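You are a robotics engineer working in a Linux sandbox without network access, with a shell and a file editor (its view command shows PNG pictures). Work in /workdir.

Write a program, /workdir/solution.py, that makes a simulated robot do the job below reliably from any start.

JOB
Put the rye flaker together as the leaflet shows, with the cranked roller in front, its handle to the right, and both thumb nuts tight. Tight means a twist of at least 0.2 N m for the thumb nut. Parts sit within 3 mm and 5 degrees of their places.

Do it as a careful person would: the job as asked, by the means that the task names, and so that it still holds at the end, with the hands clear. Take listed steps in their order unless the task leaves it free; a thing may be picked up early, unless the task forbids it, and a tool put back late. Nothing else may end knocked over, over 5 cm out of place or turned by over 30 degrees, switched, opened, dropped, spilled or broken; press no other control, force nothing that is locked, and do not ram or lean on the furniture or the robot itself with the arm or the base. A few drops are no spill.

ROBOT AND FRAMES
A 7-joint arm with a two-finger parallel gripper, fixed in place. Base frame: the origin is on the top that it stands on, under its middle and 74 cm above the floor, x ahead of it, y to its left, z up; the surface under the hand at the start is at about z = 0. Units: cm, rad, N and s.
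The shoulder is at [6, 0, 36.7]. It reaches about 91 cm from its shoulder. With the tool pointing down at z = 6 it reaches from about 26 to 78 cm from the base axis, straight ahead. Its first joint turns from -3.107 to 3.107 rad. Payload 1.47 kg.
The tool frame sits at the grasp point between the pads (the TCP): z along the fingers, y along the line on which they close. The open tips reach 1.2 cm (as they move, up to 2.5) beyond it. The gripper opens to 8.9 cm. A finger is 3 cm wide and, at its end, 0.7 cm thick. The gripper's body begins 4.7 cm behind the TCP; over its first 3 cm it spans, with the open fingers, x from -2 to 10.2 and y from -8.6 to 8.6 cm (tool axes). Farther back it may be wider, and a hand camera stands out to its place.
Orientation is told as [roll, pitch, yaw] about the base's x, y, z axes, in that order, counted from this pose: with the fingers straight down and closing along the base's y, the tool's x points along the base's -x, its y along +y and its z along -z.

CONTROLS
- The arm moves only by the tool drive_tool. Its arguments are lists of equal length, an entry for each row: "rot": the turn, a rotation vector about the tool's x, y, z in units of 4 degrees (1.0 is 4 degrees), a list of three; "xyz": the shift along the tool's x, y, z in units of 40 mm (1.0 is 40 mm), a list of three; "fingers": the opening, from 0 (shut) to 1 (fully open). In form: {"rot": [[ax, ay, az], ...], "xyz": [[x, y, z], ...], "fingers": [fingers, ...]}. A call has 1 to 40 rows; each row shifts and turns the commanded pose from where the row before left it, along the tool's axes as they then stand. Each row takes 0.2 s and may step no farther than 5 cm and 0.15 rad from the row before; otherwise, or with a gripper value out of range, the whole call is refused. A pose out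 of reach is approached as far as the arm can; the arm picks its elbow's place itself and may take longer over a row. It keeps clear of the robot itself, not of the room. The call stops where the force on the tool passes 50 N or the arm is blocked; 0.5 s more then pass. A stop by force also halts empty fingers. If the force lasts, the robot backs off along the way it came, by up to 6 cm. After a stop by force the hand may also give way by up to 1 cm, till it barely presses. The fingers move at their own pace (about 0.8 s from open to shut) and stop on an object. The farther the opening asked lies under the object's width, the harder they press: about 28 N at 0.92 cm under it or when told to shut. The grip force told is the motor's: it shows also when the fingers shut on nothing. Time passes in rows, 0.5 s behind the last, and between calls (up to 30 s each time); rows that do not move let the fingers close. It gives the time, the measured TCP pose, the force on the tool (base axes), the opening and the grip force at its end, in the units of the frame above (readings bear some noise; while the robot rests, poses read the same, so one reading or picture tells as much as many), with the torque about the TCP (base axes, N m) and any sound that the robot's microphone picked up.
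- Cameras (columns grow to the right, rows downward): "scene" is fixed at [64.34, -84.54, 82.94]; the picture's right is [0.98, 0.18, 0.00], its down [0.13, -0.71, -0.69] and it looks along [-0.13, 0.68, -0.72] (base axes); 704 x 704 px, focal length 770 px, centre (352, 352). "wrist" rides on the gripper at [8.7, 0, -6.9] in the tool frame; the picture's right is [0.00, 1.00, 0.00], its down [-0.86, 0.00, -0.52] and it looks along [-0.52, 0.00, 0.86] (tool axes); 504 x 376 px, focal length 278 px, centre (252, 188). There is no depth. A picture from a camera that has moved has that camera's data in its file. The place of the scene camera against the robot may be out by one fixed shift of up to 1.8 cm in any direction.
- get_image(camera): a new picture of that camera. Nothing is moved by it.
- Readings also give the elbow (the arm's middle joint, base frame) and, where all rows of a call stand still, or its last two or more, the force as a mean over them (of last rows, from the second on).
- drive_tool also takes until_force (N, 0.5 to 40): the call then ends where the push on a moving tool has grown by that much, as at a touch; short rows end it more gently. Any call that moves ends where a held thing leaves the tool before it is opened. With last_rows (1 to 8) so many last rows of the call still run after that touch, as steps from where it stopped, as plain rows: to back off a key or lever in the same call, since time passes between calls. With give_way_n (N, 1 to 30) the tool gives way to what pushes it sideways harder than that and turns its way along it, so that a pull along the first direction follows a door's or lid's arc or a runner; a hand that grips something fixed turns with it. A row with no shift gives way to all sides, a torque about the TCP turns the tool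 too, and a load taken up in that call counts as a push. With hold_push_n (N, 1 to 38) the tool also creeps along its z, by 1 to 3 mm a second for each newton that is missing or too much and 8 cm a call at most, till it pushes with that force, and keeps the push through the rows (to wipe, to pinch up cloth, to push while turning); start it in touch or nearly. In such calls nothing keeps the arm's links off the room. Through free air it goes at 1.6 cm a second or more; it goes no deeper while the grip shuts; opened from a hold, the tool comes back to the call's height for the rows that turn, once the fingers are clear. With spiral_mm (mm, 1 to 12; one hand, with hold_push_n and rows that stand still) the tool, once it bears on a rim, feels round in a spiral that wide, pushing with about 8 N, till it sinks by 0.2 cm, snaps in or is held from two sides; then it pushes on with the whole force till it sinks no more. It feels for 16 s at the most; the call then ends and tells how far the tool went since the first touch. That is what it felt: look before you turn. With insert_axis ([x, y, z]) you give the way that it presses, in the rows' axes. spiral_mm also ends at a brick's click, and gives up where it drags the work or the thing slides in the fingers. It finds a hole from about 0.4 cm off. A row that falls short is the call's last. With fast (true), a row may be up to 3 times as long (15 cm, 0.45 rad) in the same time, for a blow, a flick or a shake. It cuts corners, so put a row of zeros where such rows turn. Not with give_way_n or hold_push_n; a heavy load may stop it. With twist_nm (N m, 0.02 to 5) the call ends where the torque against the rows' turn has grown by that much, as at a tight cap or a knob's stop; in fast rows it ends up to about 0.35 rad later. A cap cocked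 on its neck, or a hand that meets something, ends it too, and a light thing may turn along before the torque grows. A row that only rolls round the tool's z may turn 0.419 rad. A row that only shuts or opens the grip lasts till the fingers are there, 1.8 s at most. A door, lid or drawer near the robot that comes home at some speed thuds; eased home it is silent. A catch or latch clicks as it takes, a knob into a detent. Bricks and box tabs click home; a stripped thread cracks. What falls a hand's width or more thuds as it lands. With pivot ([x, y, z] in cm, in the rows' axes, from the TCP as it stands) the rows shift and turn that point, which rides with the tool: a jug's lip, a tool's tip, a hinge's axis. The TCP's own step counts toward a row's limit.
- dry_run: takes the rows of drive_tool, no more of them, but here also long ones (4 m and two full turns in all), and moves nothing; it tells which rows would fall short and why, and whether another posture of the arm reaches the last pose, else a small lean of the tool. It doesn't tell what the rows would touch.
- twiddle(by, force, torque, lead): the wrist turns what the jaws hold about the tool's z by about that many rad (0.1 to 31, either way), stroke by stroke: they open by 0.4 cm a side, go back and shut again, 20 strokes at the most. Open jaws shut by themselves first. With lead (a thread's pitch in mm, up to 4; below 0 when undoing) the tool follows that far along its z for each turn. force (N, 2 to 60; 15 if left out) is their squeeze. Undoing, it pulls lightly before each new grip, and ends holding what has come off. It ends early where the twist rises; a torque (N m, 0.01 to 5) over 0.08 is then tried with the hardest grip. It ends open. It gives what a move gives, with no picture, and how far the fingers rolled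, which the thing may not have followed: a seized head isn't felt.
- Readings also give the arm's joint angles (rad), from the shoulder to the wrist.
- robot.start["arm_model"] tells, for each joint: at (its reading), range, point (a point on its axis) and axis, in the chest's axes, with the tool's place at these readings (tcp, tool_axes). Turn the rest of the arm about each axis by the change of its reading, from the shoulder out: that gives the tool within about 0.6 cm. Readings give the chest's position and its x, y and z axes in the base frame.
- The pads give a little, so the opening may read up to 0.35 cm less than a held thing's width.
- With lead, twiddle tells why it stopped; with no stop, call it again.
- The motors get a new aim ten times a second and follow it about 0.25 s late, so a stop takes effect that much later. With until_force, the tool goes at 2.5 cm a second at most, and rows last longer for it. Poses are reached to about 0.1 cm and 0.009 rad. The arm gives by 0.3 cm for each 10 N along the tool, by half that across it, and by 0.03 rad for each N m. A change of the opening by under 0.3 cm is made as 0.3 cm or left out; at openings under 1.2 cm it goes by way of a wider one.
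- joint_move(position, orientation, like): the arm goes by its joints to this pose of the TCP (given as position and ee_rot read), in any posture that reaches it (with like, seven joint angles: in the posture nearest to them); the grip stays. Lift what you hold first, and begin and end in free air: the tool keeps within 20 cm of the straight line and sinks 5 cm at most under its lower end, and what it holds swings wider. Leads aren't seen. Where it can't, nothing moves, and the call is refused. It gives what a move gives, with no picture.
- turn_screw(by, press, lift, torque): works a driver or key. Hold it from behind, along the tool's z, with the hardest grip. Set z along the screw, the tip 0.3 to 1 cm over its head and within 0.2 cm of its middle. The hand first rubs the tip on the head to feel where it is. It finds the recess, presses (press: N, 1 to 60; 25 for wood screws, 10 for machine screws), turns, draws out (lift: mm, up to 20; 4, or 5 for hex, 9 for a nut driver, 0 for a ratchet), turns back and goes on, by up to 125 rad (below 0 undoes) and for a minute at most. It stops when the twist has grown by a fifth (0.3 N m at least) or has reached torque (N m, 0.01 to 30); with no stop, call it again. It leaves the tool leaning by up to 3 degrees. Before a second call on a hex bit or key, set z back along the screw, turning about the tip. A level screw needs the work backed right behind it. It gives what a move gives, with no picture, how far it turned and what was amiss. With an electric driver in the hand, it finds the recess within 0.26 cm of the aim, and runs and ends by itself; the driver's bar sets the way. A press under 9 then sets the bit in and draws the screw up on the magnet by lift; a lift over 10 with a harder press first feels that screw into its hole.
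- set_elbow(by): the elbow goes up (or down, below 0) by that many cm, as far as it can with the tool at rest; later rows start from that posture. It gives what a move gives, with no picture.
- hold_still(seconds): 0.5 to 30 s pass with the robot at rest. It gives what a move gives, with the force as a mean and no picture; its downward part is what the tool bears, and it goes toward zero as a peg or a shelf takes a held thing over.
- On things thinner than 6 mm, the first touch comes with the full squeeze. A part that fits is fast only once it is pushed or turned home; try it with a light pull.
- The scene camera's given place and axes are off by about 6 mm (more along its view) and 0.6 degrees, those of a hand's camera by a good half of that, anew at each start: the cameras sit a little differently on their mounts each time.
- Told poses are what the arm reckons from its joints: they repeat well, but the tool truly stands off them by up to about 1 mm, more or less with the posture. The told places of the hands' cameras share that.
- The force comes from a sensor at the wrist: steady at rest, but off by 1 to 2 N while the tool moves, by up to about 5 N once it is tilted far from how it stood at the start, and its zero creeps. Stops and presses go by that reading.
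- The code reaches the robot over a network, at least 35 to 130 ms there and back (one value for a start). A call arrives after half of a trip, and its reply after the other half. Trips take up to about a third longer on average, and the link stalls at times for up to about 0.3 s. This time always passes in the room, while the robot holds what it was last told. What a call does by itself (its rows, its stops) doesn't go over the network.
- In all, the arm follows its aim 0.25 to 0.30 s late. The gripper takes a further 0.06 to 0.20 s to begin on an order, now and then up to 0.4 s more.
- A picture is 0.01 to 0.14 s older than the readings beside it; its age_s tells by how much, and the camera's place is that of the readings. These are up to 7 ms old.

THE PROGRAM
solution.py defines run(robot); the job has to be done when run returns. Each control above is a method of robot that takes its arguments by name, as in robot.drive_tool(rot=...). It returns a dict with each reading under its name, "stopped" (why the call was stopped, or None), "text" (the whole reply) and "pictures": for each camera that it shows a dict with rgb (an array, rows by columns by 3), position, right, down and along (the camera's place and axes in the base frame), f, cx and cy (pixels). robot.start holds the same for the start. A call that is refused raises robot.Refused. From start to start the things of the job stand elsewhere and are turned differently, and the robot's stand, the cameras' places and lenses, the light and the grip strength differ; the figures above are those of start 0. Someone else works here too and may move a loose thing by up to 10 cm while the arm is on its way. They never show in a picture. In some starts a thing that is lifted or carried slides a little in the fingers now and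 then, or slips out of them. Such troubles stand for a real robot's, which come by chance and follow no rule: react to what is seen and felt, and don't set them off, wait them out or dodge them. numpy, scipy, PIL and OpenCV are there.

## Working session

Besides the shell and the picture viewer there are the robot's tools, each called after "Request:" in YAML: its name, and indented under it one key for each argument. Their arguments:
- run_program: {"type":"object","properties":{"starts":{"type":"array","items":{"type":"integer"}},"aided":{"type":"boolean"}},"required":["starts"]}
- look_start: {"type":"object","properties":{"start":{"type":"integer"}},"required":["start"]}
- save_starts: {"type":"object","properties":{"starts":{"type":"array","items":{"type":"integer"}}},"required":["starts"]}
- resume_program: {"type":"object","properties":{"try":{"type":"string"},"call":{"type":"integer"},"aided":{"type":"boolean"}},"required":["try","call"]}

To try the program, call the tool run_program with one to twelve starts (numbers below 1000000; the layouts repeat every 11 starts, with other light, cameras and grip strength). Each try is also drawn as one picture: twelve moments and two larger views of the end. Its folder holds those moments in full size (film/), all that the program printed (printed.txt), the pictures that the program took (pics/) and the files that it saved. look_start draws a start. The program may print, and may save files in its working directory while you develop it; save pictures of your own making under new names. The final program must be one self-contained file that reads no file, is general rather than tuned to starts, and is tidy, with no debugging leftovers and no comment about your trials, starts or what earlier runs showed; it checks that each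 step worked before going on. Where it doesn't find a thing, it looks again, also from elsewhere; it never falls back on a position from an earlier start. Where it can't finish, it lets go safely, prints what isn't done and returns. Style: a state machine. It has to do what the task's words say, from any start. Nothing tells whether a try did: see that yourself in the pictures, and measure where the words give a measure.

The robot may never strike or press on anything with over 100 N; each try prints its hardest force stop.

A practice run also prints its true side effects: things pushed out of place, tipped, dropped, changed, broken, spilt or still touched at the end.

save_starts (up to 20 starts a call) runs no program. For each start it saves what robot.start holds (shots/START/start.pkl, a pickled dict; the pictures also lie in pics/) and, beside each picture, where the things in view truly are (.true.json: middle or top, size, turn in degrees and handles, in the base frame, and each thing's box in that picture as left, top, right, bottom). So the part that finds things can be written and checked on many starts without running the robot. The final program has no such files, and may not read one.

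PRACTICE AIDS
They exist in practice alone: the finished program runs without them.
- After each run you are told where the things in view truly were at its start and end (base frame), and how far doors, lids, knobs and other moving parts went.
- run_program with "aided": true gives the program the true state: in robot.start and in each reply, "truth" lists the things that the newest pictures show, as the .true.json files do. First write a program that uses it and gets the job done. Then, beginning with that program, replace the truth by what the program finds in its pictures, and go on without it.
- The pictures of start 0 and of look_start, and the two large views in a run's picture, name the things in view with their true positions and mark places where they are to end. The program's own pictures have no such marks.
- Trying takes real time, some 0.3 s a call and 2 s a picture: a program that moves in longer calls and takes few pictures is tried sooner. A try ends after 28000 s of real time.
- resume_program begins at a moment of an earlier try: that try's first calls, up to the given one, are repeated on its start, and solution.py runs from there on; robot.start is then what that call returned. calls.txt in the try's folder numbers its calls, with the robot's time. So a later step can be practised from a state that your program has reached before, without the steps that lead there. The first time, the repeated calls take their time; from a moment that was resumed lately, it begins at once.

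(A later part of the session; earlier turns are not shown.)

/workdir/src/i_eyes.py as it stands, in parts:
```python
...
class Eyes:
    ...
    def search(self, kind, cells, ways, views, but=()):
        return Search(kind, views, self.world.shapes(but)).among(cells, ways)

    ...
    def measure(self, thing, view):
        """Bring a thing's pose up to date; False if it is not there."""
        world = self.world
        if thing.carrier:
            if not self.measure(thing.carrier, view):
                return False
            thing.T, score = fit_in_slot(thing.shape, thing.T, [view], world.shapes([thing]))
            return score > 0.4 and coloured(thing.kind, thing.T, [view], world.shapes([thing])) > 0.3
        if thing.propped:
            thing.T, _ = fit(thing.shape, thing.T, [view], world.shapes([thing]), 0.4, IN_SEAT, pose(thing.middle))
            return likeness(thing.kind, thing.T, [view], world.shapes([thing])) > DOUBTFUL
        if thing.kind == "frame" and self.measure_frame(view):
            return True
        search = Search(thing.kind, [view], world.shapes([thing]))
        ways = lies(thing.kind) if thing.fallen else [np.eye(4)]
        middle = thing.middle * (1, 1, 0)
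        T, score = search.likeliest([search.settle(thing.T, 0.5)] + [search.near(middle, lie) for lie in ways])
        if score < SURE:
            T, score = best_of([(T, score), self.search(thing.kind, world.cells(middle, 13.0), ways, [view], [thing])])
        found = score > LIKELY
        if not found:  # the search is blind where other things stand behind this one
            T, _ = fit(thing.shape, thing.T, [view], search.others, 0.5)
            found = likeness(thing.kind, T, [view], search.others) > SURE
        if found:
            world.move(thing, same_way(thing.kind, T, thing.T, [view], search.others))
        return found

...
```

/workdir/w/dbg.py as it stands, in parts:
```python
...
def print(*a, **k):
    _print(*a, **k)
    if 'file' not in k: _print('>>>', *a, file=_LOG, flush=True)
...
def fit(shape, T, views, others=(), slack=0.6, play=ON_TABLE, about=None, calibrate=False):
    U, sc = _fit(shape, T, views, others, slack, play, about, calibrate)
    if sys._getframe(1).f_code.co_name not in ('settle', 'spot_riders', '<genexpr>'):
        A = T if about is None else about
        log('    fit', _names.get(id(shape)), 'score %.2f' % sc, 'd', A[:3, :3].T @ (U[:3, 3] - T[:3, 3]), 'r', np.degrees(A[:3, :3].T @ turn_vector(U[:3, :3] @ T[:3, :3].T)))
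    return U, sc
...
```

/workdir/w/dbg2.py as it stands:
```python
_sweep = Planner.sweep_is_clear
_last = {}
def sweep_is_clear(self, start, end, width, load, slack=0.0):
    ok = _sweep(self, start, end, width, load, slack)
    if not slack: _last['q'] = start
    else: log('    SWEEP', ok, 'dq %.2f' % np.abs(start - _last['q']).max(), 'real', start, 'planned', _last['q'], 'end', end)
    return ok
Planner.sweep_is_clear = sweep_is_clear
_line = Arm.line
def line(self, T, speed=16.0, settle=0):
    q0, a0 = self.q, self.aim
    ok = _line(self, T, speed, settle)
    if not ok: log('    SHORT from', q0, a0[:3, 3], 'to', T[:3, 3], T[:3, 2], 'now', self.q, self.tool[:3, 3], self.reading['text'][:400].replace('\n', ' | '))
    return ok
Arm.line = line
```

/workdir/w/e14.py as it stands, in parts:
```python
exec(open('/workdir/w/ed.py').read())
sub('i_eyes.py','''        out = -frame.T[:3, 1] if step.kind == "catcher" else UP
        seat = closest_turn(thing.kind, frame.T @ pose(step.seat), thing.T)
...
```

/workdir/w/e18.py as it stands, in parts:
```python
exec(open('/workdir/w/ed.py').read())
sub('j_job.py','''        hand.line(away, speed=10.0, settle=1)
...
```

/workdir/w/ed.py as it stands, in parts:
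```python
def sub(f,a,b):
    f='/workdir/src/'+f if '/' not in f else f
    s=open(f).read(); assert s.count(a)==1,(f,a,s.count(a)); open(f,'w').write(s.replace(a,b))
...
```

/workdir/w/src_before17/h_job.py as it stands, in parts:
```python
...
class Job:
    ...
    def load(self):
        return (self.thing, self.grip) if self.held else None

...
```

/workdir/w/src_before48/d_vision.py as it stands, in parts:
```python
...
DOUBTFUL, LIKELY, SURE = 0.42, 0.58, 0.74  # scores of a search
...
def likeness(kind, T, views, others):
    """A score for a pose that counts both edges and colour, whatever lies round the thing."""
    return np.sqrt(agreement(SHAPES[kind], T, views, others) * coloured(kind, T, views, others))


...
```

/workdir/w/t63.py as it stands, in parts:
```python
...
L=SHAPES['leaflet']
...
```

```bash
cd /workdir; python3 w/show.py 047_start94 62,63,64,94 1.5; n=$(grep -n "keeper does not sit" runs/047_start94/log.txt | head -1 | cut -d: -f1); sed -n "$((n-70)),$((n+100))p" runs/047_start94/log.txt | grep -v "SWEEP\|fit None" | cut -c1-170
```

```text
    fit frame score 0.85 d [0.02 0.01 0.  ] r [ 0.01 -0.   -0.01]
    frame True [ 38.14 -35.09   0.05] -174.64 
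    fit keeper score 0.93 d [-0.03 -0.   -0.01] r [ 0.01 -0.1   0.06]
    fit keeper score 0.89 d [-0.02  0.02 -0.27] r [ 0.74 -0.08  0.06]
    fit keeper score 0.58 d [ 0.02 -0.08 -0.17] r [0.31 0.1  0.24]
    fit keeper score 0.42 d [-0.06 -0.05 -0.21] r [ 0.36  0.6  -1.07]
    fit keeper score 0.48 d [ 0.04  0.1  -0.11] r [0.13 2.1  0.27]
    fit keeper score 0.43 d [0.07 0.03 0.01] r [-0.13  2.44  0.27]
    in_seat keeper True 
== plan keeper keeper
    grip tilt 0 w 1.6 cost 0.00 park False at [31.95 -6.99 -0.01]
== reach keeper keeper
249 drive 1  t 426.6 [ 42.51 -34.67  19.42] F [ 0.3  0.4 -0.1] w 3.6 0.0 q   
250 joint 0  t 429.3 [31.97 -6.99 14.24] F [0.3 0.5 0.1] w 3.6 0.0 q [-0.3 -0.3  0.   3.  -0.   0.4  2. ]  
251 drive 3  t 430.6 [31.94 -6.99 10.19] F [0.2 0.5 0. ] w 3.6 0.0 q   
252 picture 58
    measure keeper True [ 0.01 -0.01  0.01] 0.2 
== take keeper keeper
253 drive 1  t 431.7 [32.04 -6.95  8.7 ] F [ 0.2  0.8 -0.2] w 3.6 0.1 q   
254 drive 3 {'until_force': 5.0} t 432.9 [32.03 -6.9   7.21] F [0.2 0.8 0. ] w 3.6 0.2 q   
255 picture 59
    fit keeper score 0.92 d [ 0.02 -0.09 -0.09] r [-0.25 -0.08 -0.05]
256 drive 9 {'until_force': 5.0} t 435.6 [31.96 -6.98  3.16] F [ 0.6  0.8 -0.3] w 3.6 0.2 q   
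257 drive 1  t 436.8 [31.96 -6.98  3.16] F [ 0.5  0.7 -0.1] w 1.6 28.3 q   
258 drive 2  t 437.9 [31.96 -6.98  3.16] F [0.5 0.6 0.2] w 1.6 27.3 q   
259 picture 60
    fit keeper score 0.84 d [-0.03 -0.    0.03] r [-0.05 -0.38  0.05]
260 drive 3  t 439.3 [31.99 -6.96  5.38] F [ 0.3  0.5 -0.8] w 1.6 27.7 q   
== carry keeper keeper
261 drive 4  t 441.1 [31.94 -6.98 13.47] F [ 0.5  0.5 -1. ] w 1.6 27.6 q   
262 joint 0  t 443.7 [ 33.81 -35.62  20.54] F [ 0.3  0.6 -0.5] w 1.6 28.0 q [-0.9  0.1 -0.   2.3  0.   0.7  0.6]  
263 drive 2  t 444.8 [ 33.85 -35.59  18.52] F [ 0.2  0.5 -0.6] w 1.6 28.0 q   
== align keeper keeper
264 drive 3  t 446.1 [ 33.85 -35.59  18.54] F [ 0.4  0.2 -0.5] w 1.6 27.9 q   
265 picture 61
    hold SLID 
    fit frame score 0.89 d [-0.04 -0.03 -0.  ] r [ 0.01  0.01 -0.01]
    frame True [ 38.18 -35.06   0.05] -174.65 
266 drive 5  t 448.8 [ 33.79 -35.53  16.18] F [ 0.4  0.4 -0.7] w 1.6 27.7 q   
267 picture 62
    hold  
    fit frame score 0.90 d [ 0.   -0.01  0.  ] r [ 0.01  0.01 -0.02]
    frame True [ 38.18 -35.05   0.06] -174.67 
268 drive 3  t 451.1 [ 33.8  -35.47  15.78] F [ 0.4  0.6 -0.4] w 1.6 27.8 q   
== insert keeper keeper
269 drive 10 {'until_force': 4.0} t 453.9 [ 33.79 -35.48  12.45] F [0.2 1.  0.8] w 1.6 28.1 q  stopped in row 10: the force on the tool changed by as much as was asked; t
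270 drive 1  t 454.9 [ 33.79 -35.48  12.44] F [0.1 0.7 0. ] w 2.48 0.1 q   
271 drive 1  t 455.8 [ 33.79 -35.48  12.44] F [0.1 0.7 0. ] w 2.48 0.0 q   
272 drive 7  t 457.9 [ 33.83 -35.46  19.43] F [ 0.8  0.6 -0.3] w 2.48 0.1 q   
== check keeper keeper
273 picture 63
    fit frame score 0.91 d [0.02 0.01 0.  ] r [ 0.01  0.   -0.02]
    frame True [ 38.16 -35.06   0.06] -174.69 
    fit keeper score 0.75 d [0.01 0.   0.02] r [-0.05  0.03  0.06]
    fit keeper score 0.86 d [ 0.04  0.2  -0.06] r [-0.06  0.07 -0.01]
    fit keeper score 0.68 d [ 0.03 -0.17 -0.08] r [ 0.11  0.29 -0.02]
    fit keeper score 0.49 d [ 0.01 -0.01 -0.12] r [-0.26  0.1   0.39]
    fit keeper score 0.45 d [-0.06  0.05 -0.15] r [ 0.78 -0.09 -0.49]
    fit keeper score 0.47 d [-0.08  0.16 -0.1 ] r [ 0.32 -0.95 -0.61]
    in_seat keeper False 
>>> trouble: the keeper does not sit in its seat
== recover keeper keeper
274 drive 1  t 459.2 [ 33.82 -35.45  19.41] F [ 0.7  0.5 -0.2] w 2.48 0.0 q   
== plan keeper keeper
    grip tilt 0 w 1.6 cost 0.00 park False at [ 33.76 -35.67   9.6 ]
== reach keeper keeper
275 drive 1  t 461.2 [ 33.82 -35.45  19.41] F [ 0.5  0.7 -0.1] w 3.6 0.1 q   
276 joint 0  t 465.7 [ 33.76 -35.7   19.82] F [ 0.4  0.6 -0.2] w 3.6 0.0 q [-0.9  0.1  0.   2.3  0.   0.7 -2.6]  
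277 picture 64
    fit frame score 0.92 d [ 0.02 -0.02 -0.01] r [-0.    0.01  0.07]
    frame True [ 38.14 -35.04   0.05] -174.62 
    measure frame True [-0.02  0.01 -0.01] 0.1 
    fit keeper score 0.87 d [-0.04 -0.31 -0.32] r [-0.23 -0.15  0.03]
    fit keeper score 0.64 d [-0.07 -0.   -0.  ] r [ 0.   -0.   -0.05]
    measure keeper True [-0.01  0.32 -0.33] 0.3 
== take keeper keeper
278 drive 1  t 467.1 [ 33.84 -35.31  17.99] F [ 0.5  0.3 -0.7] w 3.6 0.0 q   
279 drive 4 {'until_force': 5.0} t 468.5 [ 33.84 -35.31  16.48] F [ 0.3  0.8 -0.1] w 3.6 0.0 q   
280 picture 65
    fit keeper score 0.96 d [-0.02 -0.   -0.04] r [-0.42 -0.05 -0.11]
281 drive 8 {'until_force': 5.0} t 470.9 [ 33.74 -35.29  12.49] F [0.7 0.5 0.2] w 3.6 0.0 q   
282 drive 1  t 472.2 [ 33.75 -35.27  12.48] F [ 2.   0.6 -0.1] w 1.6 27.9 q   
283 drive 2  t 473.3 [ 33.75 -35.27  12.48] F [ 2.3  0.8 -0.2] w 1.6 27.8 q   
284 picture 66
285 drive 7 {'until_force': 10.0} t 475.5 [ 33.71 -35.3   15.67] F [ 0.4  0.7 -0.9] w 1.6 28.0 q   
== carry keeper keeper
286 drive 3  t 476.9 [ 33.73 -35.34  20.73] F [ 0.6  0.5 -0.6] w 1.6 27.4 q   
287 joint 0  t 477.8 [ 33.77 -35.44  20.49] F [ 0.3  0.8 -0.6] w 1.6 28.1 q [-0.9  0.1  0.   2.3 -0.   0.7 -2.6]  
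288 drive 2  t 478.8 [ 33.74 -35.42  18.54] F [ 0.6  0.8 -1.1] w 1.6 28.0 q   
== align keeper keeper
289 drive 3  t 480.1 [ 33.75 -35.43  18.57] F [ 0.5  0.7 -0.7] w 1.6 27.9 q   
290 picture 67
    hold SLID 
    fit frame score 0.90 d [-0.   -0.01 -0.01] r [-0.    0.    0.03]
    frame True [ 38.14 -35.03   0.04] -174.59 
291 drive 5  t 482.2 [ 33.77 -35.37  16.16] F [ 0.4  0.8 -0.7] w 1.6 27.3 q   
292 picture 68
    hold  
    fit frame score 0.90 d [ 0.    0.01 -0.  ] r [-0.  0.  0.]
    frame True [ 38.14 -35.04   0.04] -174.59 
293 drive 3  t 484.0 [ 33.76 -35.37  15.75] F [ 0.5  0.8 -0.8] w 1.6 27.9 q   
== insert keeper keeper
294 drive 10 {'until_force': 4.0} t 485.5 [ 33.82 -35.36  14.81] F [ 0.8  0.4 -0.6] w 1.6 27.7 q  stopped in row 5: the force on the tool changed by as much as was asked;
295 drive 3  t 486.9 [ 33.8  -35.35  14.61] F [ 0.6  0.9 -0.5] w 1.6 27.8 q   
296 drive 7 {'until_force': 4.0} t 489.0 [ 33.8  -35.35  12.47] F [0.6 0.6 0.3] w 1.6 27.9 q  stopped in row 7: the force on the tool changed by as much as was asked; the
297 drive 1  t 490.1 [ 33.8  -35.35  12.46] F [0.7 0.3 0. ] w 2.48 0.0 q   
298 drive 1  t 490.9 [ 33.8  -35.35  12.47] F [ 0.5  0.3 -0.1] w 2.48 0.0 q   
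299 drive 7  t 493.0 [ 33.82 -35.41  19.44] F [ 0.6  0.3 -0.3] w 2.48 0.2 q   
== check keeper keeper
300 picture 69
    fit frame score 0.88 d [-0.01  0.01  0.  ] r [ 0.    0.   -0.01]
    frame True [ 38.15 -35.04   0.04] -174.6 
    fit keeper score 0.85 d [-0.01  0.   -0.03] r [-0.05 -0.04 -0.14]
    fit keeper score 0.85 d [-0.02 -0.18 -0.31] r [-0.53 -0.06  0.11]
    fit keeper score 0.58 d [-0.01  0.03 -0.07] r [-0.43  0.09  0.97]
    fit keeper score 0.58 d [ 0.03 -0.01  0.  ] r [ 0.57  0.06 -1.01]
    fit keeper score 0.47 d [ 0.08  0.18 -0.04] r [ 0.12 -0.04 -1.2 ]
    fit keeper score 0.47 d [ 0.11 -0.14 -0.24] r [-0.97  0.   -0.84]
    in_seat keeper True 
== plan panel keeper
    grip tilt 0 w 0.4 cost 0.00 park False at [ 52.43 -32.5    0.48]
== reach panel panel
301 drive 1  t 495.2 [ 33.81 -35.4   19.41] F [ 0.6  0.5 -0.3] w 2.48 0.0 q   
302 joint 0  t 498.5 [ 52.44 -32.51  13.95] F [ 0.5  0.5 -0.1] w 2.48 0.1 q [-0.6  0.6 -0.   1.8  0.   0.8 -0.6]  
303 picture 70
    measure holder True [-0.   -0.05  0.01] 0.0 
    fit panel score 0.95 d [-0.01 -0.01 -0.01] r [ 0.24 -0.13  0.36]
    fit panel score 0.93 d [-0.03 -0.03  0.  ] r [ 0.   -0.    0.15]
    measure panel True [ 0.03 -0.02  0.01] 0.1 
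== take panel panel
304 drive 1  t 499.9 [ 52.48 -32.47  12.61] F [ 0.3  0.6 -0.1] w 2.48 0.0 q   
305 drive 4 {'until_force': 5.0} t 501.4 [ 52.45 -32.45  11.05] F [ 0.4  0.7 -0.3] w 2.48 0.1 q   
306 picture 71
    fit panel score 0.92 d [ 0.02 -0.01 -0.02] r [0.23 0.   0.38]
307 drive 9 {'until_force': 5.0} t 504.2 [ 52.47 -32.49   6.99] F [ 0.5  0.7 -0.3] w 2.48 0.1 q   
308 drive 1  t 505.5 [ 52.47 -32.49   7.  ] F [ 0.8  0.8 -0.2] w 0.4 25.6 q   
309 drive 2  t 506.5 [ 52.47 -32.48   7.  ] F [ 0.6  1.1 -0.2] w 0.4 25.8 q   
310 picture 72
    fit panel score 0.97 d [ 0.19 -0.02 -0.03] r [ 0.11  1.25 -0.06]
311 drive 3  t 508.0 [ 52.44 -32.42   9.19] F [ 0.5  0.7 -1. ] w 0.4 25.9 q   
== carry panel panel
312 drive 5  t 509.9 [ 52.5  -32.45  18.22] F [ 0.3  0.7 -0.8] w 0.4 25.0 q   
313 joint 0  t 511.3 [ 37.61 -30.1   24.91] F [ 0.8  0.8 -1. ] w 0.4 25.3 q [-0.7 -0.  -0.1  2.3  0.   0.9 -0.9]  
314 drive 3  t 512.6 [ 37.71 -30.03  21.84] F [ 0.5  0.6 -0.6] w 0.4 26.2 q   
== align panel panel
315 drive 3  t 513.9 [ 37.71 -30.04  21.85] F [ 0.7  0.6 -0.8] w 0.4 25.8 q   
316 picture 73
    hold  
    fit frame score 0.87 d [-0.01  0.02  0.  ] r [ 0.01  0.   -0.04]
    frame True [ 38.16 -35.06   0.04] -174.64 
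317 drive 5  t 516.0 [ 37.66 -30.05  19.26] F [ 0.3  0.5 -0.6] w 0.4 25.3 q   
318 picture 74
    hold  
    fit frame score 0.82 d [ 0.02 -0.   -0.  ] r [0.01 0.01 0.06]
    frame True [ 38.14 -35.06   0.04] -174.57 
319 drive 3  t 517.7 [ 37.65 -29.97  18.92] F [ 0.7  0.5 -0.7] w 0.4 26.0 q   
== insert panel panel
```

View /workdir/w/a.png

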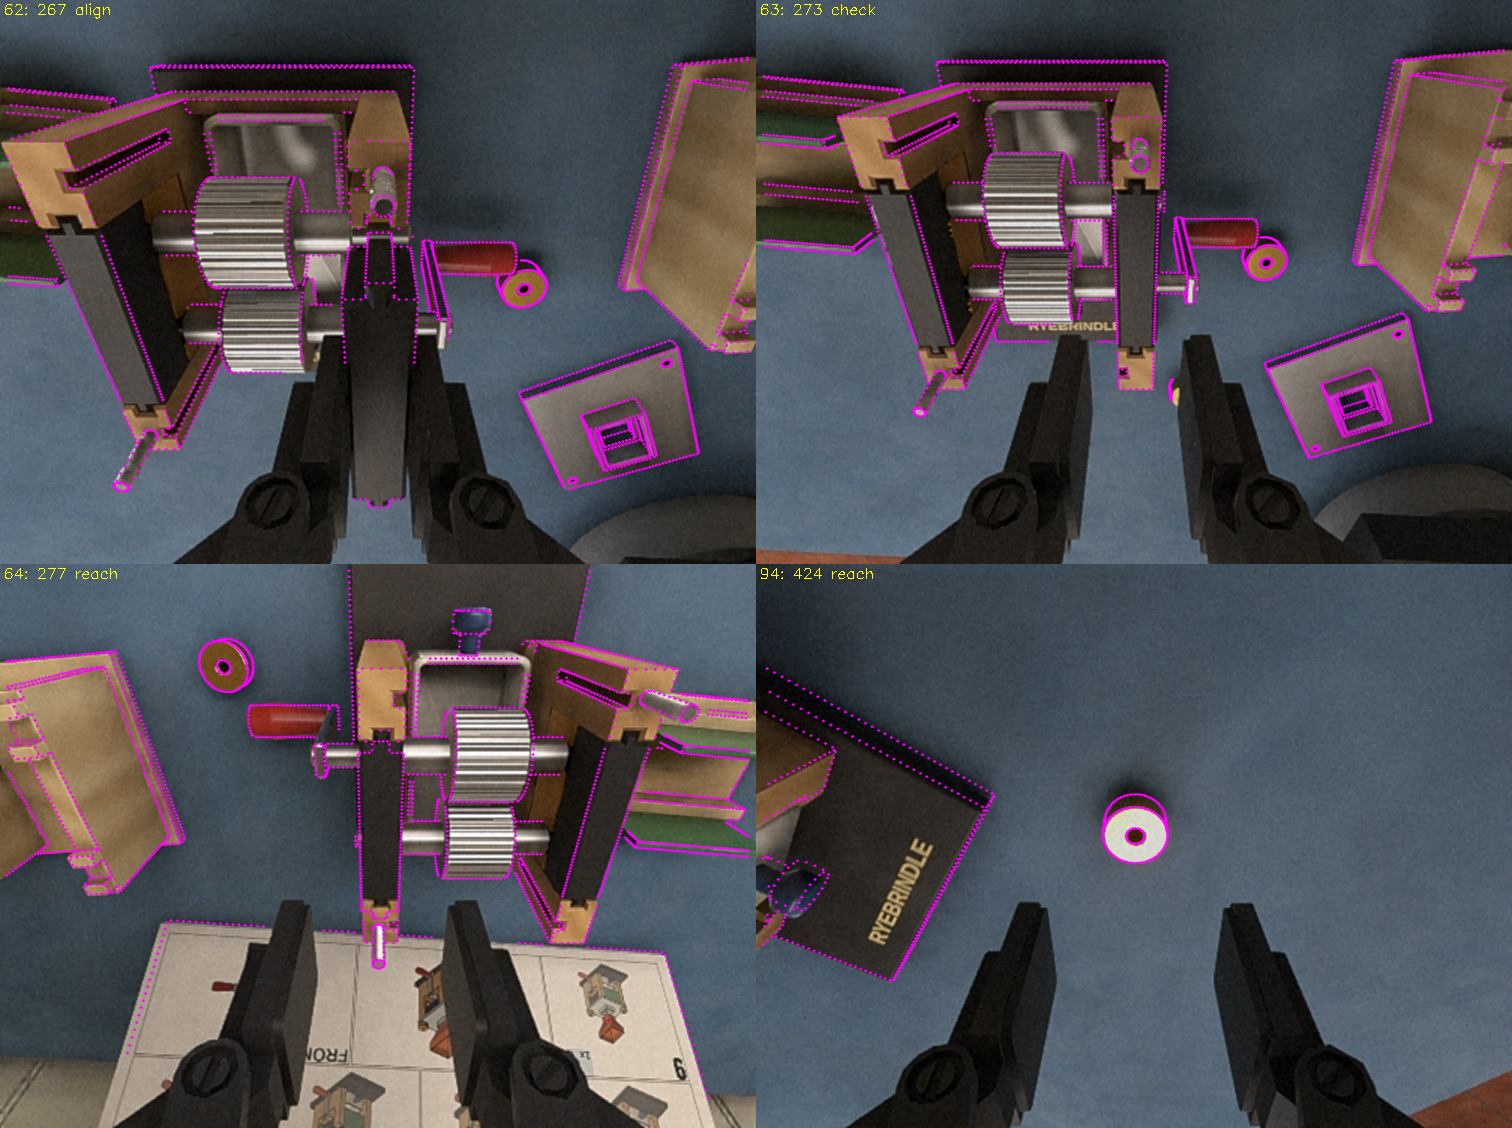

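```bash
cd /workdir; python3 - <<'EOF'
exec(open('/workdir/w/L.py').read())
sh=load('047_start94/'); p=sh[94]; print(p['rgb'][175:190:3,240:265:4].reshape(-1,3), p['rgb'].reshape(-1,3).max(0))
for r in sorted(glob.glob('/workdir/runs/047_*/shots.pkl')):
    sh=pickle.load(open(r,'rb'))
    print(r.split('/')[3], np.percentile([np.percentile(p['rgb'].reshape(-1,3),99.99,axis=0) for p in sh],[50,95],axis=0).ravel())
EOF
```

```text
[[218 218 191]
 [214 216 197]
 [222 220 206]
 [209 203 172]
 [222 217 200]
 [212 210 198]
 [216 218 206]
 [218 219 197]
 [214 213 197]
 [ 65  45  22]
 [ 60  36   2]
 [ 56  33   0]
 [218 215 204]
 [217 218 206]
 [215 213 198]
 [215 213 202]
 [ 65  34   0]
 [ 57  32   0]
 [ 64  37   0]
 [208 199 174]
 [221 219 212]
 [216 216 200]
 [215 214 201]
 [ 77  56  16]
 [ 60  32   0]
 [ 74  43   5]
 [220 212 201]
 [215 217 209]
 [212 211 200]
 [212 217 203]
 [221 218 198]
 [137 116  85]
 [216 203 182]
 [213 213 206]
 [217 217 208]] [229 223 215]
047_start81 [236. 227. 224. 255. 255. 255.]
047_start83 [247.5  233.5  223.62 255.   255.   253.59]
047_start89 [254.   242.5  226.52 255.   255.   255.  ]
047_start90 [247. 251. 253. 255. 255. 255.]
047_start91 [255. 255. 251. 255. 255. 255.]
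047_start92 [216.5  217.5  220.   242.25 245.   246.5 ]
047_start93 [255. 255. 255. 255. 255. 255.]
047_start94 [228.52 221.5  213.5  246.35 239.35 236.35]
047_start95 [255. 255. 252. 255. 255. 255.]
047_start96 [246.   233.5  227.   255.   255.   253.75]
047_start97 [236.5  238.   233.07 255.   255.   255.  ]
047_start98 [252.   248.05 249.   255.   255.   255.  ]
```

```bash
cd /workdir; python3 - <<'EOF'
exec(open('/workdir/w/ed.py').read())
sub('i_eyes.py','''        if not found:  # the search is blind where other things stand behind this one
            T, _ = fit(thing.shape, thing.T, [view], search.others, 0.5)
            found = likeness(thing.kind, T, [view], search.others) > SURE
''','''        if not found:  # the search is blind where other things stand behind this one, or where it shines
            T, edges = fit(thing.shape, thing.T, [view], search.others, 0.5)
            found = edges > 0.8 or likeness(thing.kind, T, [view], search.others) > SURE
''')
EOF
python3 build.py w/dbg.py w/dbg2.py; awk 'length>120' src/*.py; (for i in 0 1 2 3 4 5; do python3 w/t9.py $i; done > w/o1.txt 2>&1 & for i in 6 7 8 9 10; do python3 w/t9.py $i; done > w/o2.txt 2>&1; wait); grep -c . w/o1.txt w/o2.txt; grep "FAIL\|NOROUTE\|Error" w/o1.txt w/o2.txt | head
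```

```text
w/o1.txt:6
w/o2.txt:5
```

Request:
run_program:
  starts: [93,81,92,99,100,101,102,103,104,105,106,107]

```text
start 93: the program ran to its end; ended at 1178 s after 587 calls; force stops 0; side effects: none; picture: runs/048_start93/film.png
truly, at the start (base frame, cm): flaker frame middle [34.9, -40.6, 6.9], turned 97.0 degrees; enamel catcher middle [65.9, -51.8, 1.7], turned 65.0 degrees; bronze bearing middle [66.7, -22.0, 1.5], turned -123.0 degrees; black keeper middle [59.9, -27.8, 1.3], turned 90.0 degrees; green panel middle [52.7, -35.9, 3.3], turned -179.0 degrees; bronze bearing middle [72.9, -31.6, 1.5], turned -6.0 degrees; black keeper middle [42.4, -9.3, 1.3], turned 65.0 degrees; green panel middle [52.9, -41.4, 3.3], turned -179.0 degrees; cranked roller middle [10.5, -37.2, 5.4], turned 179.0 degrees; plain roller middle [13.4, -44.9, 7.8], turned 179.0 degrees; top plate middle [9.7, -23.8, 1.1], turned -105.0 degrees; copper hopper middle [0.0, -46.0, 3.6], turned -81.0 degrees; thumb nut middle [29.6, -26.9, 0.8], turned -2.0 degrees; thumb nut middle [34.5, -28.7, 0.8], turned 173.0 degrees; roller rest middle [13.4, -41.0, 4.0], turned 179.0 degrees; leaflet middle [34.4, -60.2, 13.3], turned -178.0 degrees
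truly, at the end (base frame, cm): flaker frame middle [34.9, -40.6, 6.9], turned 97.0 degrees; enamel catcher middle [33.7, -40.7, 3.1], turned 96.0 degrees; black keeper middle [32.1, -36.5, 10.3], turned 96.0 degrees; green panel middle [37.6, -40.3, 8.8], turned 96.0 degrees; bronze bearing middle [32.1, -36.5, 7.5], turned -84.0 degrees; cranked roller middle [34.3, -37.6, 6.1], turned 97.0 degrees; plain roller middle [30.6, -41.1, 8.5], turned 96.0 degrees; top plate middle [32.7, -40.9, 12.7], turned -83.0 degrees; copper hopper middle [32.7, -40.9, 16.0], turned -84.0 degrees; thumb nut middle [27.0, -36.9, 13.2], turned 93.0 degrees; thumb nut middle [38.2, -44.7, 13.2], turned -107.0 degrees; leaflet middle [34.4, -60.2, 13.3], turned -178.0 degrees; panel holder middle [52.8, -38.6, 1.1], turned -179.0 degrees; roller rest middle [13.4, -41.0, 4.0], turned 179.0 degrees
trouble: the nut has left the fingers
the flaker is together

start 81: the program ran to its end; ended at 1365 s after 690 calls; force stops 0; side effects: none; picture: runs/048_start81/film.png
truly, at the start (base frame, cm): flaker frame middle [55.2, 2.5, 6.9], turned 49.0 degrees; enamel catcher middle [80.1, 26.3, 1.7], turned -92.0 degrees; bronze bearing middle [47.7, 30.2, 1.5], turned -154.0 degrees; black keeper middle [41.8, 25.4, 1.3], turned -161.0 degrees; green panel middle [68.9, 12.7, 3.3], turned -153.0 degrees; bronze bearing middle [58.4, 24.3, 1.5], turned 76.0 degrees; black keeper middle [73.6, 39.8, 1.3], turned -129.0 degrees; green panel middle [71.4, 7.8, 3.3], turned -153.0 degrees; cranked roller middle [39.2, -15.2, 5.4], turned -135.0 degrees; plain roller middle [46.7, -18.5, 7.8], turned -135.0 degrees; top plate middle [25.4, 10.9, 1.1], turned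 124.0 degrees; copper hopper middle [20.7, -17.5, 3.6], turned -134.0 degrees; thumb nut middle [43.4, 12.1, 0.8], turned -109.0 degrees; thumb nut middle [40.4, 8.1, 0.8], turned 162.0 degrees; roller rest middle [44.0, -15.8, 4.0], turned -135.0 degrees; leaflet middle [71.1, -14.3, 13.3], turned -133.0 degrees
truly, at the end (base frame, cm): flaker frame middle [55.3, 2.5, 6.9], turned 49.0 degrees; enamel catcher middle [54.4, 3.3, 3.1], turned 48.0 degrees; bronze bearing middle [56.5, 7.3, 7.5], turned 48.0 degrees; black keeper middle [56.5, 7.3, 10.3], turned -131.0 degrees; green panel middle [49.8, 7.4, 8.8], turned 48.0 degrees; cranked roller middle [57.1, 4.9, 6.1], turned 48.0 degrees; plain roller middle [52.1, 5.4, 8.5], turned 48.0 degrees; top plate middle [53.6, 4.0, 12.7], turned 48.0 degrees; copper hopper middle [53.6, 4.1, 16.0], turned 49.0 degrees; thumb nut middle [52.7, 10.8, 13.2], turned -87.0 degrees; panel holder middle [68.6, 11.2, 1.1], turned -149.0 degrees; leaflet middle [71.1, -14.4, 13.3], turned -134.0 degrees; roller rest middle [46.3, -14.6, 4.0], turned -144.0 degrees
trouble: the catcher has left the fingers
trouble: the panel is not where it was
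trouble: the hopper has left the fingers
trouble: a straight move fell short
trouble: a straight move fell short
trouble: a straight move fell short
trouble: a straight move fell short
trouble: the arm would not swing there
the flaker is together

start 92: the program ran to its end; ended at 1004 s after 511 calls; force stops 0; side effects: none; picture: runs/048_start92/film.png
truly, at the start (base frame, cm): flaker frame middle [55.2, 2.5, 6.9], turned 49.0 degrees; enamel catcher middle [80.1, 26.3, 1.7], turned -92.0 degrees; bronze bearing middle [47.7, 30.2, 1.5], turned -154.0 degrees; black keeper middle [41.8, 25.4, 1.3], turned -161.0 degrees; green panel middle [68.9, 12.7, 3.3], turned -153.0 degrees; bronze bearing middle [58.4, 24.3, 1.5], turned 76.0 degrees; black keeper middle [73.6, 39.8, 1.3], turned -129.0 degrees; green panel middle [71.4, 7.8, 3.3], turned -153.0 degrees; cranked roller middle [39.2, -15.2, 5.4], turned -135.0 degrees; plain roller middle [46.7, -18.5, 7.8], turned -135.0 degrees; top plate middle [25.4, 10.9, 1.1], turned 124.0 degrees; copper hopper middle [20.7, -17.5, 3.6], turned -134.0 degrees; thumb nut middle [43.4, 12.1, 0.8], turned -109.0 degrees; thumb nut middle [40.4, 8.1, 0.8], turned 162.0 degrees; roller rest middle [44.0, -15.8, 4.0], turned -135.0 degrees; leaflet middle [71.1, -14.3, 13.3], turned -133.0 degrees
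truly, at the end (base frame, cm): flaker frame middle [55.2, 2.5, 6.9], turned 49.0 degrees; enamel catcher middle [54.3, 3.3, 3.1], turned 49.0 degrees; bronze bearing middle [56.5, 7.3, 7.5], turned 49.0 degrees; black keeper middle [56.5, 7.3, 10.3], turned -131.0 degrees; green panel middle [49.8, 7.3, 8.8], turned -131.0 degrees; cranked roller middle [57.2, 5.0, 6.1], turned 48.0 degrees; plain roller middle [52.1, 5.4, 8.5], turned -131.0 degrees; top plate middle [53.6, 4.1, 12.7], turned 49.0 degrees; copper hopper middle [53.6, 4.1, 16.0], turned -131.0 degrees; thumb nut middle [52.7, 10.8, 13.2], turned -173.0 degrees; panel holder middle [70.1, 10.3, 1.1], turned -153.0 degrees; leaflet middle [71.1, -14.3, 13.3], turned -133.0 degrees; roller rest middle [44.0, -15.7, 4.0], turned -136.0 degrees
the flaker is together

start 99: the program ran to its end; ended at 1045 s after 509 calls; force stops 0; side effects: none; picture: runs/048_start99/film.png
truly, at the start (base frame, cm): flaker frame middle [47.2, -15.1, 6.9], turned -49.0 degrees; enamel catcher middle [20.9, -5.9, 1.7], turned -131.0 degrees; bronze bearing middle [38.3, -6.5, 1.5], turned 151.0 degrees; black keeper middle [36.5, 22.7, 1.3], turned -60.0 degrees; green panel middle [43.8, 0.8, 3.3], turned -43.0 degrees; bronze bearing middle [55.8, 4.8, 1.5], turned 35.0 degrees; black keeper middle [46.9, 12.9, 1.3], turned -124.0 degrees; green panel middle [47.6, 4.9, 3.3], turned -43.0 degrees; cranked roller middle [70.9, -22.4, 5.4], turned -43.0 degrees; plain roller middle [74.0, -14.8, 7.8], turned -43.0 degrees; top plate middle [61.9, -38.9, 1.1], turned 44.0 degrees; copper hopper middle [76.5, -44.4, 3.6], turned -41.0 degrees; thumb nut middle [50.2, -29.2, 0.8],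 turned -90.0 degrees; thumb nut middle [60.1, -24.7, 0.8], turned -52.0 degrees; panel holder middle [45.7, 2.9, 1.1], turned -43.0 degrees; leaflet middle [71.3, 7.7, 13.3], turned -45.0 degrees
truly, at the end (base frame, cm): flaker frame middle [47.2, -15.1, 6.9], turned -49.0 degrees; enamel catcher middle [48.1, -14.3, 3.1], turned -49.0 degrees; bronze bearing middle [51.9, -16.9, 7.5], turned -49.0 degrees; black keeper middle [51.9, -16.9, 10.3], turned 131.0 degrees; cranked roller middle [49.4, -17.2, 6.1], turned -49.0 degrees; plain roller middle [50.5, -12.2, 8.5], turned 131.0 degrees; top plate middle [48.9, -13.6, 12.7], turned -49.0 degrees; copper hopper middle [48.9, -13.6, 16.0], turned 131.0 degrees; thumb nut middle [42.1, -13.5, 13.2], turned -135.0 degrees; thumb nut middle [55.7, -13.6, 13.2], turned -122.0 degrees; panel holder middle [45.7, 2.8, 1.1], turned -43.0 degrees; roller rest middle [71.2, -17.6, 4.0], turned -44.0 degrees; leaflet middle [71.3, 7.7, 13.3], turned -45.0 degrees
the flaker is together

start 100: the program ran to its end; ended at 1048 s after 546 calls; force stops 0; side effects: none; picture: runs/048_start100/film.png
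truly, at the start (base frame, cm): flaker frame middle [46.4, -15.0, 6.9], turned 87.0 degrees; enamel catcher middle [81.6, -23.9, 1.7], turned 49.0 degrees; bronze bearing middle [64.4, -5.8, 1.5], turned -8.0 degrees; black keeper middle [52.9, -37.6, 1.3], turned -85.0 degrees; green panel middle [59.4, -25.5, 3.3], turned -180.0 degrees; bronze bearing middle [74.1, -7.5, 1.5], turned 2.0 degrees; black keeper middle [49.6, -1.4, 1.3], turned 121.0 degrees; green panel middle [59.5, -31.0, 3.3], turned -180.0 degrees; cranked roller middle [19.8, -27.6, 5.4], turned 173.0 degrees; plain roller middle [21.8, -35.6, 7.8], turned 173.0 degrees; top plate middle [23.7, -5.8, 1.1], turned -55.0 degrees; copper hopper middle [1.8, -25.0, 3.6], turned -24.0 degrees; thumb nut middle [40.6, -31.0, 0.8], turned 97.0 degrees; thumb nut middle [31.0, -17.6, 0.8], turned -21.0 degrees; roller rest middle [22.3, -31.8, 4.0], turned 173.0 degrees; leaflet middle [42.1, -51.2, 13.3], turned 180.0 degrees
truly, at the end (base frame, cm): flaker frame middle [46.4, -15.0, 6.9], turned 87.0 degrees; enamel catcher middle [45.2, -14.9, 3.1], turned 87.0 degrees; black keeper middle [44.4, -10.4, 10.3], turned -93.0 degrees; green panel middle [49.1, -15.1, 8.8], turned -94.0 degrees; bronze bearing middle [44.4, -10.5, 7.5], turned -93.0 degrees; cranked roller middle [46.4, -12.0, 6.1], turned 86.0 degrees; plain roller middle [42.1, -14.7, 8.5], turned 87.0 degrees; top plate middle [44.2, -14.9, 12.7], turned -94.0 degrees; copper hopper middle [44.2, -14.8, 16.0], turned -93.0 degrees; thumb nut middle [48.9, -19.7, 13.2], turned -40.0 degrees; thumb nut middle [39.3, -10.1, 13.2], turned 49.0 degrees; panel holder middle [59.5, -28.2, 1.1], turned -179.0 degrees; roller rest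 middle [22.3, -31.7, 4.0], turned 173.0 degrees; leaflet middle [42.1, -51.2, 13.3], turned 180.0 degrees
trouble: the cranked roller has left the fingers
the flaker is together

start 101: the program ran to its end; ended at 900 s after 441 calls; force stops 0; side effects: none; picture: runs/048_start101/film.png
truly, at the start (base frame, cm): flaker frame middle [57.7, -0.8, 6.9], turned 152.0 degrees; enamel catcher middle [45.9, 11.7, 1.7], turned 145.0 degrees; bronze bearing middle [34.3, 25.3, 1.5], turned 140.0 degrees; black keeper middle [57.1, 34.6, 1.3], turned -134.0 degrees; green panel middle [68.3, 13.8, 3.3], turned -133.0 degrees; bronze bearing middle [48.1, 26.9, 1.5], turned -97.0 degrees; black keeper middle [56.7, 47.6, 1.3], turned 97.0 degrees; green panel middle [72.4, 10.1, 3.3], turned -133.0 degrees; cranked roller middle [37.9, -17.0, 5.4], turned -116.0 degrees; plain roller middle [46.1, -17.7, 7.8], turned -116.0 degrees; top plate middle [23.5, -1.3, 1.1], turned -20.0 degrees; copper hopper middle [24.2, -29.1, 3.6], turned -66.0 degrees; thumb nut middle [31.8, 7.7, 0.8], turned -101.0 degrees; thumb nut middle [38.2, -3.6, 0.8], turned -164.0 degrees
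truly, at the end (base frame, cm): flaker frame middle [57.7, -0.8, 6.9], turned 152.0 degrees; enamel catcher middle [57.1, -1.8, 3.1], turned 152.0 degrees; bronze bearing middle [52.8, -0.6, 7.5], turned 152.0 degrees; green panel middle [59.0, 1.7, 8.8], turned -28.0 degrees; black keeper middle [52.7, -0.7, 10.3], turned 152.0 degrees; cranked roller middle [55.0, 0.6, 6.1], turned 152.0 degrees; plain roller middle [55.7, -4.6, 8.5], turned 151.0 degrees; top plate middle [56.6, -2.8, 12.7], turned -28.0 degrees; copper hopper middle [56.6, -2.8, 16.0], turned -29.0 degrees; thumb nut middle [50.3, -5.1, 13.2], turned 25.0 degrees; thumb nut middle [63.0, -0.4, 13.2], turned -35.0 degrees; leaflet middle [68.8, -17.9, 13.3], turned -135.0 degrees; panel holder middle [70.4, 11.9, 1.1], turned -133.0 degrees; roller rest middle [42.5, -15.9, 4.0], turned -116.0 degrees
the flaker is together

start 102: the program ran to its end; ended at 1083 s after 527 calls; force stops 0; side effects: none; picture: runs/048_start102/film.png
truly, at the start (base frame, cm): flaker frame middle [37.1, 32.2, 6.9], turned -106.0 degrees; enamel catcher middle [47.4, 64.5, 1.7], turned -14.0 degrees; bronze bearing middle [43.2, 17.4, 1.5], turned 72.0 degrees; black keeper middle [37.5, 71.9, 1.3], turned -21.0 degrees; green panel middle [24.4, 47.8, 3.3], turned -95.0 degrees; bronze bearing middle [18.6, 34.4, 1.5], turned 12.0 degrees; black keeper middle [18.8, 63.3, 1.3], turned 142.0 degrees; green panel middle [29.9, 47.2, 3.3], turned -95.0 degrees; cranked roller middle [37.9, 1.9, 5.4], turned -96.0 degrees; plain roller middle [45.8, 4.0, 7.8], turned -96.0 degrees; top plate middle [23.5, 4.8, 1.1], turned -16.0 degrees; copper hopper middle [25.0, -10.9, 3.6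], turned -97.0 degrees; thumb nut middle [9.3, 31.0, 0.8], turned 142.0 degrees; thumb nut middle [28.2, 19.5, 0.8], turned 123.0 degrees; panel holder middle [27.2, 47.5, 1.1], turned -95.0 degrees
truly, at the end (base frame, cm): flaker frame middle [37.1, 32.2, 6.9], turned -106.0 degrees; enamel catcher middle [38.3, 31.8, 3.1], turned -106.0 degrees; bronze bearing middle [40.5, 35.8, 7.5], turned -106.0 degrees; green panel middle [34.5, 32.9, 8.8], turned -106.0 degrees; black keeper middle [40.6, 35.8, 10.3], turned -106.0 degrees; cranked roller middle [36.5, 29.2, 6.1], turned -106.0 degrees; plain roller middle [41.3, 31.0, 8.5], turned -107.0 degrees; top plate middle [39.3, 31.5, 12.7], turned 74.0 degrees; copper hopper middle [39.4, 31.6, 16.0], turned 74.0 degrees; thumb nut middle [35.7, 37.3, 13.2], turned 7.0 degrees; leaflet middle [60.9, 30.0, 13.3], turned -90.0 degrees; panel holder middle [27.1, 47.5, 1.1], turned -95.0 degrees; roller rest middle [42.0, 4.4, 4.0], turned -96.0 degrees
trouble: the bearing is no longer before the fingers
the flaker is together

start 103: the program ran to its end; ended at 1619 s after 759 calls; force stops 0; side effects: none; picture: runs/048_start103/film.png
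truly, at the start (base frame, cm): flaker frame middle [55.2, 2.5, 6.9], turned 49.0 degrees; enamel catcher middle [80.1, 26.3, 1.7], turned -92.0 degrees; bronze bearing middle [47.7, 30.2, 1.5], turned -154.0 degrees; black keeper middle [41.8, 25.4, 1.3], turned -161.0 degrees; green panel middle [68.9, 12.7, 3.3], turned -153.0 degrees; bronze bearing middle [58.4, 24.3, 1.5], turned 76.0 degrees; black keeper middle [73.6, 39.8, 1.3], turned -129.0 degrees; green panel middle [71.4, 7.8, 3.3], turned -153.0 degrees; cranked roller middle [39.2, -15.2, 5.4], turned -135.0 degrees; plain roller middle [46.7, -18.5, 7.8], turned -135.0 degrees; top plate middle [25.4, 10.9, 1.1], turned 124.0 degrees; copper hopper middle [20.7, -17.5, 3.6], turned -134.0 degrees; thumb nut middle [43.4, 12.1, 0.8], turned -109.0 degrees; thumb nut middle [40.4, 8.1, 0.8], turned 162.0 degrees; roller rest middle [44.0, -15.8, 4.0], turned -135.0 degrees; leaflet middle [71.1, -14.3, 13.3], turned -133.0 degrees
truly, at the end (base frame, cm): flaker frame middle [55.2, 2.5, 6.9], turned 49.0 degrees; enamel catcher middle [54.3, 3.3, 3.1], turned 49.0 degrees; bronze bearing middle [56.5, 7.3, 7.5], turned 49.0 degrees; black keeper middle [56.5, 7.4, 10.3], turned -131.0 degrees; green panel middle [49.8, 7.3, 8.8], turned -131.0 degrees; cranked roller middle [57.2, 4.9, 6.1], turned 49.0 degrees; plain roller middle [52.1, 5.4, 8.5], turned 49.0 degrees; top plate middle [53.6, 4.1, 12.7], turned 49.0 degrees; copper hopper middle [53.6, 4.1, 16.0], turned -131.0 degrees; thumb nut middle [52.7, 10.8, 13.2], turned -156.0 degrees
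trouble: the bearing has left the fingers
trouble: the hopper does not sit in its seat
trouble: the hopper has left the fingers
not found: hopper
not done: hopper

start 104: the program ran to its end; ended at 1061 s after 548 calls; force stops 0; side effects: none; picture: runs/048_start104/film.png
truly, at the start (base frame, cm): flaker frame middle [34.9, -40.6, 6.9], turned 97.0 degrees; enamel catcher middle [65.9, -51.8, 1.7], turned 65.0 degrees; bronze bearing middle [66.7, -22.0, 1.5], turned -123.0 degrees; black keeper middle [59.9, -27.8, 1.3], turned 90.0 degrees; green panel middle [52.7, -35.9, 3.3], turned -179.0 degrees; bronze bearing middle [72.9, -31.6, 1.5], turned -6.0 degrees; black keeper middle [42.4, -9.3, 1.3], turned 65.0 degrees; green panel middle [52.9, -41.4, 3.3], turned -179.0 degrees; cranked roller middle [10.5, -37.2, 5.4], turned 179.0 degrees; plain roller middle [13.4, -44.9, 7.8], turned 179.0 degrees; top plate middle [9.7, -23.8, 1.1], turned -105.0 degrees; copper hopper middle [0.0, -46.0, 3.6], turned -81.0 degrees; thumb nut middle [29.6, -26.9, 0.8], turned -2.0 degrees; thumb nut middle [34.5, -28.7, 0.8], turned 173.0 degrees; panel holder middle [52.8, -38.6, 1.1], turned -179.0 degrees; leaflet middle [34.4, -60.2, 13.3], turned -178.0 degrees
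truly, at the end (base frame, cm): flaker frame middle [34.9, -40.6, 6.9], turned 97.0 degrees; enamel catcher middle [33.7, -40.7, 3.1], turned 97.0 degrees; black keeper middle [32.1, -36.5, 10.3], turned 97.0 degrees; bronze bearing middle [32.1, -36.5, 7.5], turned -83.0 degrees; green panel middle [27.7, -41.4, 8.8], turned -83.0 degrees; cranked roller middle [34.3, -37.6, 6.1], turned 97.0 degrees; plain roller middle [30.5, -41.1, 8.5], turned 97.0 degrees; top plate middle [32.7, -40.9, 12.7], turned -83.0 degrees; copper hopper middle [32.7, -40.9, 16.0], turned -84.0 degrees; thumb nut middle [27.0, -36.9, 13.2], turned 87.0 degrees; thumb nut middle [38.2, -44.7, 13.2], turned -119.0 degrees; leaflet middle [34.4, -60.2, 13.3], turned -178.0 degrees; panel holder middle [52.8, -38.5, 1.1], turned -178.0 degrees; roller rest middle [13.4, -41.0, 4.0], turned 179.0 degrees
trouble: the bearing is no longer before the fingers
the flaker is together

start 105: the program ran to its end; ended at 1101 s after 552 calls; force stops 0; side effects: none; picture: runs/048_start105/film.png
truly, at the start (base frame, cm): flaker frame middle [38.0, -32.8, 6.9], turned -175.0 degrees; enamel catcher middle [70.2, -37.5, 1.7], turned 58.0 degrees; bronze bearing middle [33.1, -16.2, 1.5], turned -1.0 degrees; black keeper middle [32.0, -7.0, 1.3], turned 139.0 degrees; green panel middle [52.5, -32.5, 3.3], turned 180.0 degrees; bronze bearing middle [72.4, -25.6, 1.5], turned -123.0 degrees; black keeper middle [33.2, -47.5, 1.3], turned 114.0 degrees; green panel middle [52.5, -38.0, 3.3], turned 180.0 degrees; cranked roller middle [10.2, -35.6, 5.4], turned -170.0 degrees; plain roller middle [14.5, -42.7, 7.8], turned -170.0 degrees; top plate middle [14.1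, -19.4, 1.1], turned 33.0 degrees; copper hopper middle [-3.8, -35.6, 3.6], turned -178.0 degrees; thumb nut middle [28.1, -18.9, 0.8], turned 79.0 degrees; thumb nut middle [24.8, -31.6, 0.8], turned -77.0 degrees; roller rest middle [13.8, -38.8, 4.0], turned -170.0 degrees; leaflet middle [38.7, -61.1, 13.3], turned -180.0 degrees
truly, at the end (base frame, cm): flaker frame middle [38.0, -32.8, 6.9], turned -175.0 degrees; enamel catcher middle [38.1, -34.0, 3.1], turned -175.0 degrees; bronze bearing middle [42.6, -34.7, 7.5], turned -175.0 degrees; green panel middle [37.7, -30.1, 8.8], turned 5.0 degrees; black keeper middle [42.6, -34.6, 10.3], turned -174.0 degrees; cranked roller middle [34.9, -33.3, 6.1], turned -175.0 degrees; plain roller middle [38.4, -37.1, 8.5], turned -175.0 degrees; top plate middle [38.2, -35.1, 12.7], turned -175.0 degrees; copper hopper middle [38.2, -35.1, 16.0], turned 6.0 degrees; thumb nut middle [42.2, -29.6, 13.2], turned 105.0 degrees; panel holder middle [52.4, -35.3, 1.1], turned -180.0 degrees; leaflet middle [38.7, -61.1, 13.3], turned -180.0 degrees; roller rest middle [13.8, -38.8, 4.0], turned -170.0 degrees
trouble: the catcher has left the fingers
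trouble: the bearing has left the fingers
the flaker is together

start 106: the program ran to its end; ended at 1526 s after 851 calls; force stops 0; side effects: none; picture: runs/048_start106/film.png
truly, at the start (base frame, cm): flaker frame middle [54.6, -29.5, 6.9], turned 178.0 degrees; enamel catcher middle [76.0, -28.8, 1.7], turned 100.0 degrees; bronze bearing middle [38.6, -35.7, 1.5], turned -168.0 degrees; black keeper middle [46.7, -44.8, 1.3], turned -65.0 degrees; green panel middle [70.9, -36.3, 3.3], turned 176.0 degrees; bronze bearing middle [67.4, -16.8, 1.5], turned -99.0 degrees; black keeper middle [76.4, -10.6, 1.3], turned -117.0 degrees; green panel middle [70.6, -41.8, 3.3], turned 176.0 degrees; cranked roller middle [23.6, -37.5, 5.4], turned -180.0 degrees; plain roller middle [26.7, -45.2, 7.8], turned -180.0 degrees; top plate middle [25.6, -25.7, 1.1], turned -74.0 degrees; copper hopper middle [5.7, -41.8, 3.6], turned -66.0 degrees; thumb nut middle [45.8, -15.9, 0.8], turned 180.0 degrees; thumb nut middle [44.4, -30.4, 0.8], turned -50.0 degrees; roller rest middle [26.6, -41.3, 4.0], turned -180.0 degrees; leaflet middle [50.3, -59.5, 13.3], turned 179.0 degrees
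truly, at the end (base frame, cm): flaker frame middle [54.6, -29.5, 6.9], turned 178.0 degrees; enamel catcher middle [54.6, -30.7, 3.1], turned 178.0 degrees; black keeper middle [59.0, -31.8, 10.3], turned -2.0 degrees; green panel middle [54.7, -26.7, 8.8], turned 178.0 degrees; bronze bearing middle [59.0, -31.8, 7.5], turned -2.0 degrees; cranked roller middle [51.6, -29.5, 6.1], turned 178.0 degrees; plain roller middle [54.5, -33.7, 8.5], turned 178.0 degrees; top plate middle [54.6, -31.7, 12.7], turned -2.0 degrees; copper hopper middle [54.6, -31.7, 16.0], turned -2.0 degrees; thumb nut middle [59.2, -26.7, 13.2], turned -19.0 degrees; panel holder middle [70.7, -39.0, 1.1], turned 176.0 degrees; leaflet middle [50.3, -59.5, 13.3], turned 179.0 degrees; roller rest middle [26.6, -41.2, 4.0], turned -180.0 degrees
trouble: the catcher has left the fingers
trouble: the catcher has left the fingers
trouble: the nut has left the fingers
trouble: the nut is no longer before the fingers
trouble: the nut has left the fingers
trouble: the nut has left the fingers
trouble: the nut has left the fingers
the flaker is together

start 107: the program ran to its end; ended at 1091 s after 542 calls; force stops 0; side effects: none; picture: runs/048_start107/film.png
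truly, at the start (base frame, cm): flaker frame middle [42.3, -33.3, 6.9], turned -165.0 degrees; enamel catcher middle [75.0, -45.5, 1.7], turned 161.0 degrees; bronze bearing middle [50.7, -12.0, 1.5], turned -128.0 degrees; black keeper middle [67.0, -30.2, 1.3], turned 125.0 degrees; green panel middle [60.4, -37.7, 3.3], turned -169.0 degrees; bronze bearing middle [61.6, -22.8, 1.5], turned -59.0 degrees; black keeper middle [56.0, -1.6, 1.3], turned 78.0 degrees; green panel middle [61.4, -43.1, 3.3], turned -169.0 degrees; cranked roller middle [15.2, -36.7, 5.4], turned -164.0 degrees; plain roller middle [20.2, -43.3, 7.8], turned -164.0 degrees; top plate middle [16.4, -17.3, 1.1], turned -108.0 degrees; copper hopper middle [-2.3, -36.4, 3.6], turned -50.0 degrees; thumb nut middle [24.5, -28.5, 0.8], turned 173.0 degrees; thumb nut middle [30.0, -37.9, 0.8], turned -158.0 degrees; roller rest middle [19.1, -39.5, 4.0], turned -164.0 degrees; leaflet middle [37.6, -59.3, 13.3], turned 178.0 degrees
truly, at the end (base frame, cm): flaker frame middle [42.2, -33.3, 6.9], turned -165.0 degrees; enamel catcher middle [42.5, -34.5, 3.1], turned -165.0 degrees; bronze bearing middle [47.1, -34.4, 7.5], turned 15.0 degrees; green panel middle [41.6, -30.6, 8.8], turned 14.0 degrees; black keeper middle [47.1, -34.4, 10.3], turned -165.0 degrees; cranked roller middle [39.4, -34.4, 6.1], turned -165.0 degrees; plain roller middle [43.4, -37.6, 8.5], turned -165.0 degrees; top plate middle [42.8, -35.4, 12.7], turned 15.0 degrees; copper hopper middle [42.8, -35.4, 16.0], turned 15.0 degrees; thumb nut middle [45.9, -29.4, 13.2], turned 18.0 degrees; leaflet middle [37.6, -59.3, 13.3], turned 178.0 degrees; panel holder middle [60.9, -40.4, 1.1], turned -169.0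 degrees; roller rest middle [19.1, -39.4, 4.0], turned -164.0 degrees
trouble: the nut is no longer before the fingers
trouble: the nut is not where it was
the flaker is together
```

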